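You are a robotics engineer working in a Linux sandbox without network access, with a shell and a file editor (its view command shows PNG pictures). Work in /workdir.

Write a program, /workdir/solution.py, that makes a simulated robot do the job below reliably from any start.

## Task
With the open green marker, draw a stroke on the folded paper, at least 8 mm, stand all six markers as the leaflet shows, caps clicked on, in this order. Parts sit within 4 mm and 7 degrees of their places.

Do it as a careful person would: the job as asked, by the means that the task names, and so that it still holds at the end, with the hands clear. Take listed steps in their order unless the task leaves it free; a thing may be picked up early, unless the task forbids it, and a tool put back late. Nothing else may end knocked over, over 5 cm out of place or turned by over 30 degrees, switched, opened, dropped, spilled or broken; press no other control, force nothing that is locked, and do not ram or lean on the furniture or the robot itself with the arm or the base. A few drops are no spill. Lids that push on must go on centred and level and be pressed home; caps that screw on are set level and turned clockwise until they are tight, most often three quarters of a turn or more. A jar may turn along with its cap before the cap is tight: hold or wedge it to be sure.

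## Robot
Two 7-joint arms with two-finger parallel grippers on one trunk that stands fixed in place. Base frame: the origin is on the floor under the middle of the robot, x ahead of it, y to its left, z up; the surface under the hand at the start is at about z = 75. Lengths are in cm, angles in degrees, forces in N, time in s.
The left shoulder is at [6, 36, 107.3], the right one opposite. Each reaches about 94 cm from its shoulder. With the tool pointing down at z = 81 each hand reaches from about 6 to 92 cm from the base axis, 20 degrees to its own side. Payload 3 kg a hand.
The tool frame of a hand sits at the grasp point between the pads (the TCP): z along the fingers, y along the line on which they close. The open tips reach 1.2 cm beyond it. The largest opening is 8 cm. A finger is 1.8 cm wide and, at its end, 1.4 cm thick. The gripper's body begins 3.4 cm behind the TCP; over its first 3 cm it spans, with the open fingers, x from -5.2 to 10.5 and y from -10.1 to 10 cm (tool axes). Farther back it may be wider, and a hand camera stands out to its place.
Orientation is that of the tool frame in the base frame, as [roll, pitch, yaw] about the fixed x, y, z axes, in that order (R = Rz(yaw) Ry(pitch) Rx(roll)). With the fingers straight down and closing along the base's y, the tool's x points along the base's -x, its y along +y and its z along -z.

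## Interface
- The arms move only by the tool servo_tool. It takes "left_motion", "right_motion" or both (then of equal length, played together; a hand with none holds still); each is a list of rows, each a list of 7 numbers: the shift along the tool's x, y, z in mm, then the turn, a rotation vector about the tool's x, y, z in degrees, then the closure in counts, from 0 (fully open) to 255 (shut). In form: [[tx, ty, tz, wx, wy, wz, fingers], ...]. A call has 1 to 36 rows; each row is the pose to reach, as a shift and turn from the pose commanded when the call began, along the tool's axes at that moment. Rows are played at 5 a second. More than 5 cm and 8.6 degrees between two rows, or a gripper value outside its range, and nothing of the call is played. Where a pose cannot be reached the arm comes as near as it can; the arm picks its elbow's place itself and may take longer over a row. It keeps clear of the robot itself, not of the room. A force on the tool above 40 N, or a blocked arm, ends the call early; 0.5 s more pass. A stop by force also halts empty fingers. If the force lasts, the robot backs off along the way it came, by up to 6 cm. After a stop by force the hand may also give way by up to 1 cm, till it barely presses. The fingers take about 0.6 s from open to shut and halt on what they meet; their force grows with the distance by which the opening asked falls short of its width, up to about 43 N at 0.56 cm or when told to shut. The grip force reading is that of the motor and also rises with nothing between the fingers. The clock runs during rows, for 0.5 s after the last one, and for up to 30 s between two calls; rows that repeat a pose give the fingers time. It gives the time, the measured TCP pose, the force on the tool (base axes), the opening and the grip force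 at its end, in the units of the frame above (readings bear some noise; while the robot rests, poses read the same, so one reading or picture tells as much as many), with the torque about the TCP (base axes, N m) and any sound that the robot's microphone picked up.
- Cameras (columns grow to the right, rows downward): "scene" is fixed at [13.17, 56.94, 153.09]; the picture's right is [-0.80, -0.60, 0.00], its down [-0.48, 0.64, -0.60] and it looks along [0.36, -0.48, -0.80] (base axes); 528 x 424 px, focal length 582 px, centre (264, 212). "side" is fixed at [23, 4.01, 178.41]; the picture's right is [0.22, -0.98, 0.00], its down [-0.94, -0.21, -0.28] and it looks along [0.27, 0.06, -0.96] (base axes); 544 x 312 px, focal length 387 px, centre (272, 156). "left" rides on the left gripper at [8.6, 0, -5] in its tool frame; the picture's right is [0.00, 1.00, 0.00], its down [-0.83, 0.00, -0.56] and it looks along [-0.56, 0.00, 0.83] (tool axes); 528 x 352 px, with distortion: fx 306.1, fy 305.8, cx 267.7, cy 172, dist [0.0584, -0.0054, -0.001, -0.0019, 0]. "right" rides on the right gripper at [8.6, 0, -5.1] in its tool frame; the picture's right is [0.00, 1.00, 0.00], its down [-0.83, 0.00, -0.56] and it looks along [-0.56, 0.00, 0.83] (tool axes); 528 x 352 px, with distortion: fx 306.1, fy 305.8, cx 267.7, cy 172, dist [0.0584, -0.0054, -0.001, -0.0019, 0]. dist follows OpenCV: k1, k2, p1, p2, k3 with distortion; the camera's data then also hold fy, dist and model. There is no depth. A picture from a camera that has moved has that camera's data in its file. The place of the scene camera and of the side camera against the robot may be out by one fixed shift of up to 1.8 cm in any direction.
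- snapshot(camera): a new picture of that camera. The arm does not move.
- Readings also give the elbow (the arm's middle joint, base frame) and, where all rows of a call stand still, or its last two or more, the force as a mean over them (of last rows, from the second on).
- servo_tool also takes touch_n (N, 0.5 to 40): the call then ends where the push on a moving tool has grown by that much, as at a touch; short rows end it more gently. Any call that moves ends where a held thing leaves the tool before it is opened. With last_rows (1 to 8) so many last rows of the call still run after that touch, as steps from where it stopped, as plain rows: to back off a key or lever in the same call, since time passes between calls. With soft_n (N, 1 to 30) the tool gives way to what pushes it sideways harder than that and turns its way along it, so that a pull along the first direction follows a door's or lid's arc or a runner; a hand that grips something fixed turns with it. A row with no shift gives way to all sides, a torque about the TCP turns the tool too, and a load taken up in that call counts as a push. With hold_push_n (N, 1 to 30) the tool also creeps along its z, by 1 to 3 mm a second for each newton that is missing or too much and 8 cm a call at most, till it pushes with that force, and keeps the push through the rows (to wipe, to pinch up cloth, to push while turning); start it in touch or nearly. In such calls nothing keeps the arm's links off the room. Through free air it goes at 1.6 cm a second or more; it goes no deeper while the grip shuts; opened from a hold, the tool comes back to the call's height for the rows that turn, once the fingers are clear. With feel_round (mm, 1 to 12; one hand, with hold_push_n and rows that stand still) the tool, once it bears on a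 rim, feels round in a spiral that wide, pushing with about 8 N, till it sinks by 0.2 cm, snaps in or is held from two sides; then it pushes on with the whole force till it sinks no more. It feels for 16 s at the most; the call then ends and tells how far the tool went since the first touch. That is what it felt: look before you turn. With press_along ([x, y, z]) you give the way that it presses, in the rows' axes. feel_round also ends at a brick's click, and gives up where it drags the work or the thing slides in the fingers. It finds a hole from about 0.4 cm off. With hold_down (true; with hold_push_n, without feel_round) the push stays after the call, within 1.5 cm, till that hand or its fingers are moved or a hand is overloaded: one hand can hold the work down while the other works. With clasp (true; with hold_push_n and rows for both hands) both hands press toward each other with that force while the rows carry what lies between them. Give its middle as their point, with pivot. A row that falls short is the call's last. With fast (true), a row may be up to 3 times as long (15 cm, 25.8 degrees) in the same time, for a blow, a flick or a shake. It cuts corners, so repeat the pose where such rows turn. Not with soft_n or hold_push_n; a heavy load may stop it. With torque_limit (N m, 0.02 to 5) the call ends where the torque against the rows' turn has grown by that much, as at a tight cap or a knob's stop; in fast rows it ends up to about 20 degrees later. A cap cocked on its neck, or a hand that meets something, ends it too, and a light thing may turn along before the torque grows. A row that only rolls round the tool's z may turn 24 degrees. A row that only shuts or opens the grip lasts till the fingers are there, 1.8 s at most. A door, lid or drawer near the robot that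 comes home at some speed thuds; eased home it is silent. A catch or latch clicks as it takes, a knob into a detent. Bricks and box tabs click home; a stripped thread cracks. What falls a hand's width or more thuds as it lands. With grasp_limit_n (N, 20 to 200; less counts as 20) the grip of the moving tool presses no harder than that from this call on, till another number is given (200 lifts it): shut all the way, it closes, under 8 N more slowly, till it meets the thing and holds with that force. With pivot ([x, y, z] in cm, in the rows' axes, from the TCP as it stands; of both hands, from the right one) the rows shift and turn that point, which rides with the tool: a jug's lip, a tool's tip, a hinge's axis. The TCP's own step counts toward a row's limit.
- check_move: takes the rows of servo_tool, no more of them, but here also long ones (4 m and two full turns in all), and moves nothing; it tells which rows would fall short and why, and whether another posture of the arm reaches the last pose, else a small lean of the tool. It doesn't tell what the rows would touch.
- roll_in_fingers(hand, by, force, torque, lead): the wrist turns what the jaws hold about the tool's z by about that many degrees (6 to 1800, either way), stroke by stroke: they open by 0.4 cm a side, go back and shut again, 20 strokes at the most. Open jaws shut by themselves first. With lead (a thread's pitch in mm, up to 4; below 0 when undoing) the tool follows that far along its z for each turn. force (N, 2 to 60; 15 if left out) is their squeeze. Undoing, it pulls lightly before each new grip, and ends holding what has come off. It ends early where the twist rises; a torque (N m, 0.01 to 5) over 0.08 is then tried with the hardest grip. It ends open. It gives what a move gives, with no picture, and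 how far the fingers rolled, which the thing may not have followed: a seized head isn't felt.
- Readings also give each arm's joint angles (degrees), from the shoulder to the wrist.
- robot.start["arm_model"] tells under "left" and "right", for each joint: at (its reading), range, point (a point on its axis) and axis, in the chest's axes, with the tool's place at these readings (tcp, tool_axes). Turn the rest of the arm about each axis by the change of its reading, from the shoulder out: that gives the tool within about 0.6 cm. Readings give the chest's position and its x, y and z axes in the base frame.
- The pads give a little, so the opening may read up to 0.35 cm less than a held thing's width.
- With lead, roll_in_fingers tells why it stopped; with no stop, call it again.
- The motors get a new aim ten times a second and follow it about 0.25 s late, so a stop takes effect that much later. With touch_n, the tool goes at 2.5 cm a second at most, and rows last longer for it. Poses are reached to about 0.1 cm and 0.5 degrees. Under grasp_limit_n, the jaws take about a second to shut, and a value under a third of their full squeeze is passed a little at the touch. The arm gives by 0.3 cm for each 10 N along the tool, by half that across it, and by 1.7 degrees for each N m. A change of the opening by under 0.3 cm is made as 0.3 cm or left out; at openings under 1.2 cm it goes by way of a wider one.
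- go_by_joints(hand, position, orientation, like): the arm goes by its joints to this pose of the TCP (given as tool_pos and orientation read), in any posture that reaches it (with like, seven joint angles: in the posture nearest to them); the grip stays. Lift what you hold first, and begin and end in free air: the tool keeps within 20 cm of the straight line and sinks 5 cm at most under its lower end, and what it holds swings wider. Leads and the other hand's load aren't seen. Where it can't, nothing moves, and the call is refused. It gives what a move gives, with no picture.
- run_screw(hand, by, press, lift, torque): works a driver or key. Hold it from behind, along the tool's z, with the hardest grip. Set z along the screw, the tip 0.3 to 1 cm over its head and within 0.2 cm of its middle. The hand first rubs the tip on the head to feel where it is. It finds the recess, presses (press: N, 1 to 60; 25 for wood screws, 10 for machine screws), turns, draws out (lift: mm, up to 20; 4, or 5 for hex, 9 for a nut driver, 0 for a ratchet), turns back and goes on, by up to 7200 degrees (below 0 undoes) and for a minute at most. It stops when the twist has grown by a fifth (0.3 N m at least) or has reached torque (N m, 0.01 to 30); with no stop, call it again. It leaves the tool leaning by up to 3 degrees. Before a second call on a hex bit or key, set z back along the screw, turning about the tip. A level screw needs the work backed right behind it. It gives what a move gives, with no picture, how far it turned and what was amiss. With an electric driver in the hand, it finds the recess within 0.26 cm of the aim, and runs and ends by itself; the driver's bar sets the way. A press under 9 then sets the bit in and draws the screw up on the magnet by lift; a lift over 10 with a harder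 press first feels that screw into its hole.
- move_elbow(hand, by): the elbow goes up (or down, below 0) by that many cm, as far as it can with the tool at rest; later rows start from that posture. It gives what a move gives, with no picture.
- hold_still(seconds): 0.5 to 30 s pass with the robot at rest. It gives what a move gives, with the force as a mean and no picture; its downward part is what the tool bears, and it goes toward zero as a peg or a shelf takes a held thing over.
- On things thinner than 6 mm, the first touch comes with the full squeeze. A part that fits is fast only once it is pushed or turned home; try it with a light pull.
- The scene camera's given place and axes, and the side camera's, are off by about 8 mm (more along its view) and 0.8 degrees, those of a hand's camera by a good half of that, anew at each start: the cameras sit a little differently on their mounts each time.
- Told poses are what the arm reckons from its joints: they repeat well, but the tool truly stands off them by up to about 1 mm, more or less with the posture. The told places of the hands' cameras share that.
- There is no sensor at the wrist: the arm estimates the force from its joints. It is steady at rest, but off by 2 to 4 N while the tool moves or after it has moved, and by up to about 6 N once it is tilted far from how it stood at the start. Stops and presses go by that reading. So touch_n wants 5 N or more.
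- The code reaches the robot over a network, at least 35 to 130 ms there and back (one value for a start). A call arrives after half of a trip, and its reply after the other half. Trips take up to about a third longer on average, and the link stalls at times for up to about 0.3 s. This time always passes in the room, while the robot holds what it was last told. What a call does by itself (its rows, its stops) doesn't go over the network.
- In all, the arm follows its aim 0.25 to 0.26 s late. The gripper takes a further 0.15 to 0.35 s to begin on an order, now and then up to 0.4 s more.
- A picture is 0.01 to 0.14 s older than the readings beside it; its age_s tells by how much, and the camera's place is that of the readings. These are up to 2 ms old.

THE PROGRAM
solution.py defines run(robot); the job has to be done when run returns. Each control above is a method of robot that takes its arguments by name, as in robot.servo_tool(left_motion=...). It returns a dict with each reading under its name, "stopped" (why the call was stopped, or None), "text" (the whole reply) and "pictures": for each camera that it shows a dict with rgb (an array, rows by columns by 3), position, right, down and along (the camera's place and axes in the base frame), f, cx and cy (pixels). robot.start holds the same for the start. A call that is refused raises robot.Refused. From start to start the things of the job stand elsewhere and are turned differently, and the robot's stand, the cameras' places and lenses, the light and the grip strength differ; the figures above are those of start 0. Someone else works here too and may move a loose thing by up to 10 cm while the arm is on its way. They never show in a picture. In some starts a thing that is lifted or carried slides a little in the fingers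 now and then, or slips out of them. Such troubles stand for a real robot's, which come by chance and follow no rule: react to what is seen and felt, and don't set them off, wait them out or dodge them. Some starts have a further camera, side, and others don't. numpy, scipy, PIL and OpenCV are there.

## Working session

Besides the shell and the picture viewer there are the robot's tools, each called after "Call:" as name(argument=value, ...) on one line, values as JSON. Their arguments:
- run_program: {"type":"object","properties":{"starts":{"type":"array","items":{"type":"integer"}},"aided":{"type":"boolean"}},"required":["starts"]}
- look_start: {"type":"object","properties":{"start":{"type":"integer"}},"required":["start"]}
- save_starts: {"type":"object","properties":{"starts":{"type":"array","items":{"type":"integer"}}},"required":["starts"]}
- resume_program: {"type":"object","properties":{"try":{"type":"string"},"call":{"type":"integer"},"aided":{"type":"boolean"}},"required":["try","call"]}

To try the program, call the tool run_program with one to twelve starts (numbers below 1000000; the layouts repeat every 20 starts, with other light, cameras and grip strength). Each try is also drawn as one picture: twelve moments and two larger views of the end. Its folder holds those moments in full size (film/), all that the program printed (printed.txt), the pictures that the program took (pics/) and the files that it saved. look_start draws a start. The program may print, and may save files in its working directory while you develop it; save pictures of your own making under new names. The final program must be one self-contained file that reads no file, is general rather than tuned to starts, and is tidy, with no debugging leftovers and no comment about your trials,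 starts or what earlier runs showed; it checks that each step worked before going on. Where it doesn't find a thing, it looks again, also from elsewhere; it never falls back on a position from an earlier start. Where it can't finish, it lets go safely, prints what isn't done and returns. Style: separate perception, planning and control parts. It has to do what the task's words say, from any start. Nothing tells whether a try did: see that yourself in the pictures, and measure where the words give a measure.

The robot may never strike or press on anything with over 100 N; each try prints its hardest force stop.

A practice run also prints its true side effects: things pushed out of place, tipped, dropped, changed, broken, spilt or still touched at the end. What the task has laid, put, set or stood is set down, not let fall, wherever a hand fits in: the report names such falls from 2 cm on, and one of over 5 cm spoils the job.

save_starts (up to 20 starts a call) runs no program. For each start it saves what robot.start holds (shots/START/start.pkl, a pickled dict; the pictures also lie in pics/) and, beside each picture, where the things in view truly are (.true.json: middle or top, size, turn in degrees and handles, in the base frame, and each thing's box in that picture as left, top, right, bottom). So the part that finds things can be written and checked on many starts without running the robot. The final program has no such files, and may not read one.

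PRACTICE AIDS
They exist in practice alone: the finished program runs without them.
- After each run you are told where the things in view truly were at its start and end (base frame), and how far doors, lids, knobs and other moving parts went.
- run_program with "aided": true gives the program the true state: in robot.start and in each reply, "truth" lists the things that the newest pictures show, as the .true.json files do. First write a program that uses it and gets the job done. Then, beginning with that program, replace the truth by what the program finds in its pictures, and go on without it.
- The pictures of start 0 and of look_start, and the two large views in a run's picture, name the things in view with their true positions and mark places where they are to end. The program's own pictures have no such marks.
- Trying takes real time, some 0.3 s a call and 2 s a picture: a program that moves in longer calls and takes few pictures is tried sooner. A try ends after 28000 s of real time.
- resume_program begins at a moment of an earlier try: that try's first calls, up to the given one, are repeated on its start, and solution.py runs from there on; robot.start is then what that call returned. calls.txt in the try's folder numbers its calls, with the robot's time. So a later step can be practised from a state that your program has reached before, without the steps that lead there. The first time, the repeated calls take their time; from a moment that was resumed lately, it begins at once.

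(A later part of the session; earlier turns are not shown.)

Call:
run_program(starts=[63,76,70,81,84,87,89,94], aided=true)

```text
start 63: the program ran to its end; ended at 1486 s after 902 calls; force stops 0; side effects: none; picture: runs/020_start63/film.png
truly, at the start (base frame, cm): open green marker middle [47.4, 7.0, 77.5], turned -90.0 degrees; folded paper middle [47.0, -13.9, 76.0], its own corners [[40.7, -10.3, 75.9], [40.7, -17.4, 76.1], [53.1, -17.7, 76.1], [53.1, -10.0, 75.9]], 40% lying open; open black marker middle [47.4, 12.5, 77.5], turned -90.0 degrees; open blue marker middle [47.4, -46.0, 77.5], turned -90.0 degrees; open red marker middle [47.4, -40.5, 77.5], turned -90.0 degrees; open orange marker middle [47.4, 18.0, 77.5], turned -90.0 degrees; capped purple marker middle [47.8, -35.0, 77.5], turned -90.0 degrees; loose black cap middle [58.8, -34.3, 76.7], turned 14.0 degrees; loose blue cap middle [60.0, 12.8, 76.7], turned 33.0 degrees; loose red cap middle [65.9, 7.5, 76.7], turned 87.0 degrees; loose green cap middle [58.6, -43.6, 76.7], turned 20.0 degrees; loose orange cap middle [60.9, -48.5, 76.7], turned 62.0 degrees; trying board middle [54.0, -14.0, 76.3], turned -90.0 degrees; marker stand middle [63.0, -14.0, 78.0], turned -90.0 degrees; marker stand leaflet middle [86.4, 0.1, 88.3], turned -78.0 degrees
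truly, at the end (base frame, cm): open green marker middle [63.6, -16.3, 84.0], turned -101.0 degrees; folded paper middle [47.0, -14.0, 76.0], its own corners [[40.7, -10.4, 75.9], [40.8, -17.5, 76.1], [53.2, -17.8, 76.1], [53.1, -10.1, 75.9]], 39% lying open; open black marker middle [63.6, -2.8, 84.0], turned -91.0 degrees; open blue marker middle [63.7, -7.3, 84.0], turned -90.0 degrees; open red marker middle [63.6, -11.8, 84.0], turned -96.0 degrees; open orange marker middle [63.6, -20.8, 84.0], turned -90.0 degrees; capped purple marker middle [63.6, -25.3, 84.3], turned -47.0 degrees; loose black cap middle [63.6, -2.8, 89.9], turned 167.0 degrees; loose blue cap middle [63.7, -7.3, 89.9], turned -166.0 degrees; loose red cap middle [63.6, -11.8, 89.9], turned -162.0 degrees; loose green cap middle [63.6, -16.3, 89.9], turned -170.0 degrees; loose orange cap middle [63.6, -20.8, 89.9], turned 160.0 degrees
Setback: there is no room to draw with the marker held like this
Setback: fault
Setback: fault
The stroke is drawn and all six markers stand capped.

start 76: the program ran to its end; ended at 1504 s after 905 calls; force stops 0; side effects: none; picture: runs/020_start76/film.png
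truly, at the start (base frame, cm): open green marker middle [47.4, 12.0, 77.5], turned -90.0 degrees; folded paper middle [47.0, -8.9, 76.0], its own corners [[40.7, -5.3, 75.9], [40.7, -12.4, 76.1], [53.1, -12.7, 76.1], [53.1, -5.0, 75.9]], 40% lying open; open black marker middle [47.4, 17.5, 77.5], turned -90.0 degrees; open blue marker middle [47.4, -41.0, 77.5], turned -90.0 degrees; open red marker middle [47.4, -35.5, 77.5], turned -90.0 degrees; open orange marker middle [47.4, 23.0, 77.5], turned -90.0 degrees; capped purple marker middle [47.7, -30.0, 77.5], turned -90.0 degrees; loose black cap middle [54.4, -25.6, 76.7], turned -62.0 degrees; loose blue cap middle [64.4, 16.7, 76.7], turned 44.0 degrees; loose red cap middle [61.9, 11.0, 76.7], turned 28.0 degrees; loose green cap middle [60.7, -35.9, 76.7], turned -52.0 degrees; loose orange cap middle [63.3, -44.4, 76.7], turned 58.0 degrees; marker stand middle [63.0, -9.0, 78.0], turned -90.0 degrees; trying board middle [54.0, -9.0, 76.3], turned -90.0 degrees
truly, at the end (base frame, cm): open green marker middle [63.7, -11.3, 84.0], turned -90.0 degrees; folded paper middle [47.0, -8.9, 76.0], its own corners [[40.6, -5.3, 75.9], [40.7, -12.4, 76.1], [53.1, -12.7, 76.1], [53.0, -5.1, 75.9]], 40% lying open; open black marker middle [63.6, 2.2, 84.0], turned -90.0 degrees; open blue marker middle [63.7, -2.2, 84.0], turned -90.0 degrees; open red marker middle [63.6, -6.8, 84.0], turned -90.0 degrees; open orange marker middle [63.6, -15.7, 84.0], turned -90.0 degrees; capped purple marker middle [63.6, -20.3, 84.3], turned -97.0 degrees; loose black cap middle [63.6, 2.2, 89.9], turned 165.0 degrees; loose blue cap middle [63.7, -2.2, 89.9], turned -165.0 degrees; loose red cap middle [63.6, -6.8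, 89.9], turned 171.0 degrees; loose green cap middle [63.7, -11.3, 89.9], turned 41.0 degrees; loose orange cap middle [63.6, -15.7, 89.9], turned -175.0 degrees
truly, parts that move: top desk drawer slides from 0 (shut) to 340 (open) mm: 0 at the start, 0 to 0 on the way, 0 at the end
Setback: the paper is no longer where it was
Setback: fault
Setback: fault
Setback: the green cap is no longer where it was
The stroke is drawn and all six markers stand capped.

start 70: the program ran to its end; ended at 1465 s after 825 calls; force stops 0; side effects: none; picture: runs/020_start70/film.png
truly, at the start (base frame, cm): open green marker middle [37.4, 22.0, 77.5], turned -90.0 degrees; folded paper middle [37.0, 1.1, 76.0], its own corners [[30.7, 4.7, 75.9], [30.7, -2.4, 76.1], [43.1, -2.7, 76.1], [43.1, 5.0, 75.9]], 40% lying open; open black marker middle [37.4, 27.5, 77.5], turned -90.0 degrees; open blue marker middle [37.4, -31.0, 77.5], turned -90.0 degrees; open red marker middle [37.4, -25.5, 77.5], turned -90.0 degrees; open orange marker middle [37.4, 33.0, 77.5], turned -90.0 degrees; capped purple marker middle [37.7, -20.0, 77.5], turned -90.0 degrees; loose black cap middle [48.6, -15.8, 76.7], turned 69.0 degrees; loose blue cap middle [54.1, 28.9, 76.7], turned -1.0 degrees; loose red cap middle [52.3, 21.8, 76.7], turned 23.0 degrees; loose green cap middle [47.2, -25.4, 76.7], turned 26.0 degrees; loose orange cap middle [42.5, -35.3, 76.7], turned -11.0 degrees; marker stand leaflet middle [74.8, 9.1, 88.3], turned -88.0 degrees; marker stand middle [53.0, 1.0, 78.0], turned -90.0 degrees; trying board middle [44.0, 1.0, 76.3], turned -90.0 degrees; small whiteboard middle [63.5, 55.0, 75.4], turned -87.0 degrees
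truly, at the end (base frame, cm): open green marker middle [53.6, -1.2, 84.0], turned -89.0 degrees; folded paper middle [37.0, 1.1, 76.0], its own corners [[30.6, 4.7, 75.9], [30.7, -2.4, 76.1], [43.1, -2.7, 76.1], [43.0, 5.0, 75.9]], 40% lying open; open black marker middle [53.5, 12.2, 84.0], turned -83.0 degrees; open blue marker middle [53.6, 7.8, 84.0], turned -89.0 degrees; open red marker middle [53.6, 3.3, 84.0], turned -91.0 degrees; open orange marker middle [53.5, -5.8, 84.0], turned -101.0 degrees; capped purple marker middle [53.6, -10.3, 84.3], turned -96.0 degrees; loose black cap middle [53.5, 12.2, 89.9], turned -178.0 degrees; loose blue cap middle [53.6, 7.8, 89.9], turned 166.0 degrees; loose red cap middle [53.6, 3.3, 89.9], turned 139.0 degrees; loose green cap middle [53.6, -1.2, 89.9], turned 167.0 degrees; loose orange cap middle [53.5, -5.8, 89.9], turned -165.0 degrees; small whiteboard middle [63.5, 55.0, 75.4], turned -87.0 degrees
truly, parts that move: left cabinet drawer slides from 0 (shut) to 330 (open) mm: 0 at the start, 0 to 0 on the way, 0 at the end
Setback: there is no room to draw with the marker held like this
Setback: the green marker is no longer where it was
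Setback: fault
Setback: the orange marker slipped out of the fingers
Setback: fault
The stroke is drawn and all six markers stand capped.

start 81: the program ran to its end; ended at 1398 s after 814 calls; force stops 0; side effects: none; picture: runs/020_start81/film.png
truly, at the start (base frame, cm): open green marker middle [42.4, 12.0, 77.5], turned -90.0 degrees; folded paper middle [42.0, -8.9, 76.0], its own corners [[35.7, -5.3, 75.9], [35.7, -12.4, 76.1], [48.1, -12.7, 76.1], [48.1, -5.0, 75.9]], 40% lying open; open black marker middle [42.4, 17.5, 77.5], turned -90.0 degrees; open blue marker middle [42.4, -41.0, 77.5], turned -90.0 degrees; open red marker middle [42.4, -35.5, 77.5], turned -90.0 degrees; open orange marker middle [42.4, 23.0, 77.5], turned -90.0 degrees; capped purple marker middle [42.8, -30.0, 77.5], turned -90.0 degrees; loose black cap middle [47.9, -27.1, 76.7], turned -78.0 degrees; loose blue cap middle [56.7, 24.1, 76.7], turned -30.0 degrees; loose red cap middle [59.7, 11.8, 76.7], turned -18.0 degrees; loose green cap middle [55.2, -32.1, 76.7], turned -4.0 degrees; loose orange cap middle [57.7, -43.5, 76.7], turned -15.0 degrees; marker stand leaflet middle [79.6, -2.1, 88.3], turned -93.0 degrees; marker stand middle [58.0, -9.0, 78.0], turned -90.0 degrees; trying board middle [49.0, -9.0, 76.3], turned -90.0 degrees; small whiteboard middle [68.5, 45.0, 75.4], turned -87.0 degrees
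truly, at the end (base frame, cm): open green marker middle [58.6, -11.3, 84.0], turned -90.0 degrees; folded paper middle [41.9, -8.9, 76.0], its own corners [[35.6, -5.3, 75.9], [35.7, -12.4, 76.1], [48.1, -12.7, 76.1], [48.0, -5.0, 75.9]], 39% lying open; open black marker middle [58.5, 2.2, 84.0], turned -90.0 degrees; open blue marker middle [58.7, -2.3, 84.0], turned -90.0 degrees; open red marker middle [58.6, -6.8, 84.0], turned -90.0 degrees; open orange marker middle [58.5, -15.8, 84.0], turned -90.0 degrees; capped purple marker middle [58.6, -20.3, 84.3], turned 123.0 degrees; loose black cap middle [58.5, 2.2, 89.9], turned 15.0 degrees; loose blue cap middle [58.7, -2.3, 89.9], turned 165.0 degrees; loose red cap middle [58.6, -6.8, 89.9], turned 165.0 degrees; loose green cap middle [58.6, -11.3, 89.9], turned -163.0 degrees; loose orange cap middle [58.5, -15.8, 89.9], turned -169.0 degrees; small whiteboard middle [68.5, 45.0, 75.4], turned -87.0 degrees
truly, parts that move: plus key slides from 0 (shut) to 2 (open) mm: -0 at the start, -0 to -0 on the way, -0 at the end
Setback: the paper is no longer where it was
Setback: fault
Setback: fault
Setback: the green cap is no longer where it was
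The stroke is drawn and all six markers stand capped.

start 84: the program ran to its end; ended at 1428 s after 819 calls; force stops 0; side effects: none; picture: runs/020_start84/film.png
truly, at the start (base frame, cm): open green marker middle [57.4, 17.0, 77.5], turned -90.0 degrees; folded paper middle [57.0, -3.9, 76.0], its own corners [[50.7, -0.3, 75.9], [50.7, -7.4, 76.1], [63.1, -7.7, 76.1], [63.1, -0.1, 75.9]], 40% lying open; open black marker middle [57.4, 22.5, 77.5], turned -90.0 degrees; open blue marker middle [57.4, -36.0, 77.5], turned -90.0 degrees; open red marker middle [57.4, -30.5, 77.5], turned -90.0 degrees; open orange marker middle [57.4, 28.0, 77.5], turned -90.0 degrees; capped purple marker middle [57.7, -25.0, 77.5], turned -90.0 degrees; loose black cap middle [68.3, -28.9, 76.7], turned -82.0 degrees; loose blue cap middle [69.5, 20.2, 76.7], turned 47.0 degrees; loose red cap middle [70.4, 12.4, 76.7], turned -21.0 degrees; loose green cap middle [66.6, -34.0, 76.7], turned -83.0 degrees; loose orange cap middle [75.6, -39.0, 76.7], turned -21.0 degrees; trying board middle [64.0, -4.0, 76.3], turned -90.0 degrees; marker stand middle [73.0, -4.0, 78.0], turned -90.0 degrees
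truly, at the end (base frame, cm): open green marker middle [73.7, -6.3, 84.0], turned -91.0 degrees; folded paper middle [57.0, -3.9, 76.0], its own corners [[50.7, -0.3, 75.9], [50.7, -7.4, 76.1], [63.1, -7.7, 76.1], [63.1, -0.1, 75.9]], 40% lying open; open black marker middle [73.6, 7.2, 84.0], turned -90.0 degrees; open blue marker middle [73.6, 2.7, 84.0], turned -136.0 degrees; open red marker middle [73.6, -1.8, 84.0], turned -90.0 degrees; open orange marker middle [73.6, -10.8, 84.0], turned -90.0 degrees; capped purple marker middle [73.6, -15.3, 84.3], turned -95.0 degrees; loose black cap middle [73.6, 7.2, 89.9], turned 163.0 degrees; loose blue cap middle [73.6, 2.7, 89.9], turned -162.0 degrees; loose red cap middle [73.6, -1.8, 89.9], turned -170.0 degrees; loose green cap middle [73.7, -6.3, 89.9], turned 163.0 degrees; loose orange cap middle [73.6, -10.8, 89.9], turned 152.0 degrees
Setback: the orange marker is no longer where it was
Setback: fault
The stroke is drawn and all six markers stand capped.

start 87: the program ran to its end; ended at 1534 s after 919 calls; force stops 0; side effects: none; picture: runs/020_start87/film.png
truly, at the start (base frame, cm): open green marker middle [52.4, 27.0, 77.5], turned -90.0 degrees; folded paper middle [52.0, 6.1, 76.0], its own corners [[45.7, 9.7, 75.9], [45.7, 2.6, 76.1], [58.1, 2.3, 76.1], [58.1, 10.0, 75.9]], 40% lying open; open black marker middle [52.4, 32.5, 77.5], turned -90.0 degrees; open blue marker middle [52.4, -26.0, 77.5], turned -90.0 degrees; open red marker middle [52.4, -20.5, 77.5], turned -90.0 degrees; open orange marker middle [52.4, 38.0, 77.5], turned -90.0 degrees; capped purple marker middle [52.7, -15.0, 77.5], turned -90.0 degrees; loose black cap middle [59.3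, -9.8, 76.7], turned -17.0 degrees; loose blue cap middle [71.1, 34.1, 76.7], turned -81.0 degrees; loose red cap middle [70.2, 24.8, 76.7], turned -48.0 degrees; loose green cap middle [63.8, -20.4, 76.7], turned 20.0 degrees; loose orange cap middle [67.4, -23.1, 76.7], turned 8.0 degrees; trying board middle [59.0, 6.0, 76.3], turned -90.0 degrees; marker stand middle [68.0, 6.0, 78.0], turned -90.0 degrees
truly, at the end (base frame, cm): open green marker middle [68.7, 3.7, 84.0], turned -90.0 degrees; folded paper middle [52.0, 6.1, 76.0], its own corners [[45.7, 9.7, 75.9], [45.8, 2.6, 76.1], [58.2, 2.3, 76.1], [58.1, 10.0, 75.9]], 39% lying open; open black marker middle [68.6, 17.2, 84.0], turned -79.0 degrees; open blue marker middle [68.7, 12.7, 84.0], turned -91.0 degrees; open red marker middle [68.5, 8.3, 84.0], turned -90.0 degrees; open orange marker middle [68.5, -0.8, 84.0], turned -90.0 degrees; capped purple marker middle [68.5, -5.3, 84.3], turned -90.0 degrees; loose black cap middle [68.6, 17.2, 89.9], turned 165.0 degrees; loose blue cap middle [68.7, 12.7, 89.9], turned 175.0 degrees; loose red cap middle [68.5, 8.3, 89.9], turned 165.0 degrees; loose green cap middle [68.7, 3.7, 89.9], turned 53.0 degrees; loose orange cap middle [68.5, -0.8, 89.9], turned 167.0 degrees
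truly, parts that move: top desk drawer slides from 0 (shut) to 340 (open) mm: 0 at the start, 0 to 0 on the way, 0 at the end
Setback: fault
Setback: the green cap is no longer where it was
Setback: fault
The stroke is drawn and all six markers stand capped.

start 89: the program ran to its end; ended at 1488 s after 874 calls; force stops 0; side effects: none; picture: runs/020_start89/film.png
truly, at the start (base frame, cm): open green marker middle [57.4, 17.0, 77.5], turned -90.0 degrees; folded paper middle [57.0, -3.9, 76.0], its own corners [[50.7, -0.3, 75.9], [50.7, -7.4, 76.1], [63.1, -7.7, 76.1], [63.1, 0.0, 75.9]], 40% lying open; open black marker middle [57.4, 22.5, 77.5], turned -90.0 degrees; open blue marker middle [57.4, -36.0, 77.5], turned -90.0 degrees; open red marker middle [57.4, -30.5, 77.5], turned -90.0 degrees; open orange marker middle [57.4, 28.0, 77.5], turned -90.0 degrees; capped purple marker middle [57.8, -25.0, 77.5], turned -90.0 degrees; loose black cap middle [64.7, -17.4, 76.7], turned -83.0 degrees; loose blue cap middle [73.6, 24.6, 76.7], turned -74.0 degrees; loose red cap middle [76.2, 20.7, 76.7], turned 42.0 degrees; loose green cap middle [75.1, -29.9, 76.7], turned -61.0 degrees; loose orange cap middle [69.3, -35.7, 76.7], turned 34.0 degrees; trying board middle [64.0, -4.0, 76.3], turned -90.0 degrees; marker stand middle [73.0, -4.0, 78.0], turned -90.0 degrees; small whiteboard middle [83.5, 50.0, 75.4], turned -87.0 degrees; marker stand leaflet middle [96.1, 5.2, 88.3], turned -83.0 degrees
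truly, at the end (base frame, cm): open green marker middle [73.6, -6.2, 84.0], turned -90.0 degrees; folded paper middle [57.0, -3.9, 76.0], its own corners [[50.7, -0.3, 75.9], [50.7, -7.4, 76.1], [63.1, -7.7, 76.1], [63.1, 0.0, 75.9]], 40% lying open; open black marker middle [73.6, 7.3, 84.0], turned -90.0 degrees; open blue marker middle [73.6, 2.8, 84.0], turned -89.0 degrees; open red marker middle [73.6, -1.7, 84.0], turned -90.0 degrees; open orange marker middle [73.6, -10.8, 84.0], turned -90.0 degrees; capped purple marker middle [73.7, -15.2, 84.3], turned -112.0 degrees; loose black cap middle [73.6, 7.3, 89.9], turned -177.0 degrees; loose blue cap middle [73.6, 2.8, 89.9], turned 49.0 degrees; loose red cap middle [73.6, -1.7, 89.9], turned 77.0 degrees; loose green cap middle [73.6, -6.2, 89.9], turned 168.0 degrees; loose orange cap middle [73.6, -10.8, 89.9], turned -169.0 degrees
truly, parts that move: top desk drawer slides from 0 (shut) to 340 (open) mm: 0 at the start, 0 to 0 on the way, 0 at the end
Setback: the green marker is no longer where it was
Setback: the paper is no longer where it was
Setback: fault
Setback: fault
The stroke is drawn and all six markers stand capped.

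start 94: the program ran to its end; ended at 2566 s after 1162 calls; force stops 0; side effects: none; picture: runs/020_start94/film.png
truly, at the start (base frame, cm): open green marker middle [52.4, 22.0, 77.5], turned -90.0 degrees; folded paper middle [52.0, 1.1, 76.0], its own corners [[45.7, 4.7, 75.9], [45.7, -2.4, 76.1], [58.1, -2.7, 76.1], [58.1, 5.0, 75.9]], 40% lying open; open black marker middle [52.4, 27.5, 77.5], turned -90.0 degrees; open blue marker middle [52.4, -31.0, 77.5], turned -90.0 degrees; open red marker middle [52.4, -25.5, 77.5], turned -90.0 degrees; open orange marker middle [52.4, 33.0, 77.5], turned -90.0 degrees; capped purple marker middle [52.7, -20.0, 77.5], turned -90.0 degrees; loose black cap middle [66.2, -18.4, 76.7], turned -57.0 degrees; loose blue cap middle [67.0, 33.5, 76.7], turned -42.0 degrees; loose red cap middle [71.4, 26.8, 76.7], turned 58.0 degrees; loose green cap middle [69.3, -25.6, 76.7], turned -44.0 degrees; loose orange cap middle [61.7, -31.4, 76.7], turned 62.0 degrees; marker stand middle [68.0, 1.0, 78.0], turned -90.0 degrees; trying board middle [59.0, 1.0, 76.3], turned -90.0 degrees
truly, at the end (base frame, cm): open green marker middle [68.7, -1.3, 84.0], turned -90.0 degrees; folded paper middle [52.0, 1.1, 76.0], its own corners [[45.6, 4.7, 75.9], [45.7, -2.4, 76.1], [58.1, -2.7, 76.1], [58.0, 4.9, 75.9]], 39% lying open; open black marker middle [68.6, 12.2, 84.0], turned -96.0 degrees; open blue marker middle [68.7, 7.7, 84.0], turned -90.0 degrees; open red marker middle [54.5, 1.3, 82.7], turned -90.0 degrees; open orange marker middle [68.7, -5.8, 84.0], turned -90.0 degrees; capped purple marker middle [68.6, -10.3, 84.3], turned -47.0 degrees; loose black cap middle [68.6,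 12.2, 89.9], turned -172.0 degrees; loose blue cap middle [68.7, 7.7, 89.9], turned -174.0 degrees; loose red cap middle [71.4, 26.8, 76.7], turned 58.0 degrees; loose green cap middle [77.4, -27.1, 75.8], turned -90.0 degrees; loose orange cap middle [68.7, -5.8, 89.9], turned 116.0 degrees
truly, parts that move: plus key slides from 0 (shut) to 2 (open) mm: -0 at the start, -0 to -0 on the way, -0 at the end
Setback: the paper is no longer where it was
Setback: the orange marker is no longer where it was
Setback: fault
Setback: the red marker is no longer where it was
Setback: the red marker is no longer where it was
Setback: the red marker is no longer where it was
Setback: the red marker is no longer where it was
Setback: the red marker is no longer where it was
Setback: the red marker is no longer where it was
Setback: the red marker is no longer where it was
Setback: the right hand met something on its way
Setback: the right hand met something on its way
Setback: the right hand met something on its way
Setback: the right hand met something on its way
Setback: there is no room to grip the orange cap
Setback: there is no room to grip the orange cap
Setback: there is no room to grip the orange cap
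Setback: there is no room to grip the orange cap
Setback: the right hand met something on its way
Setback: the right hand met something on its way
Setback: the right hand met something on its way
Setback: the right hand met something on its way
Setback: fault
Not done: the red marker, the red cap, the green cap
```

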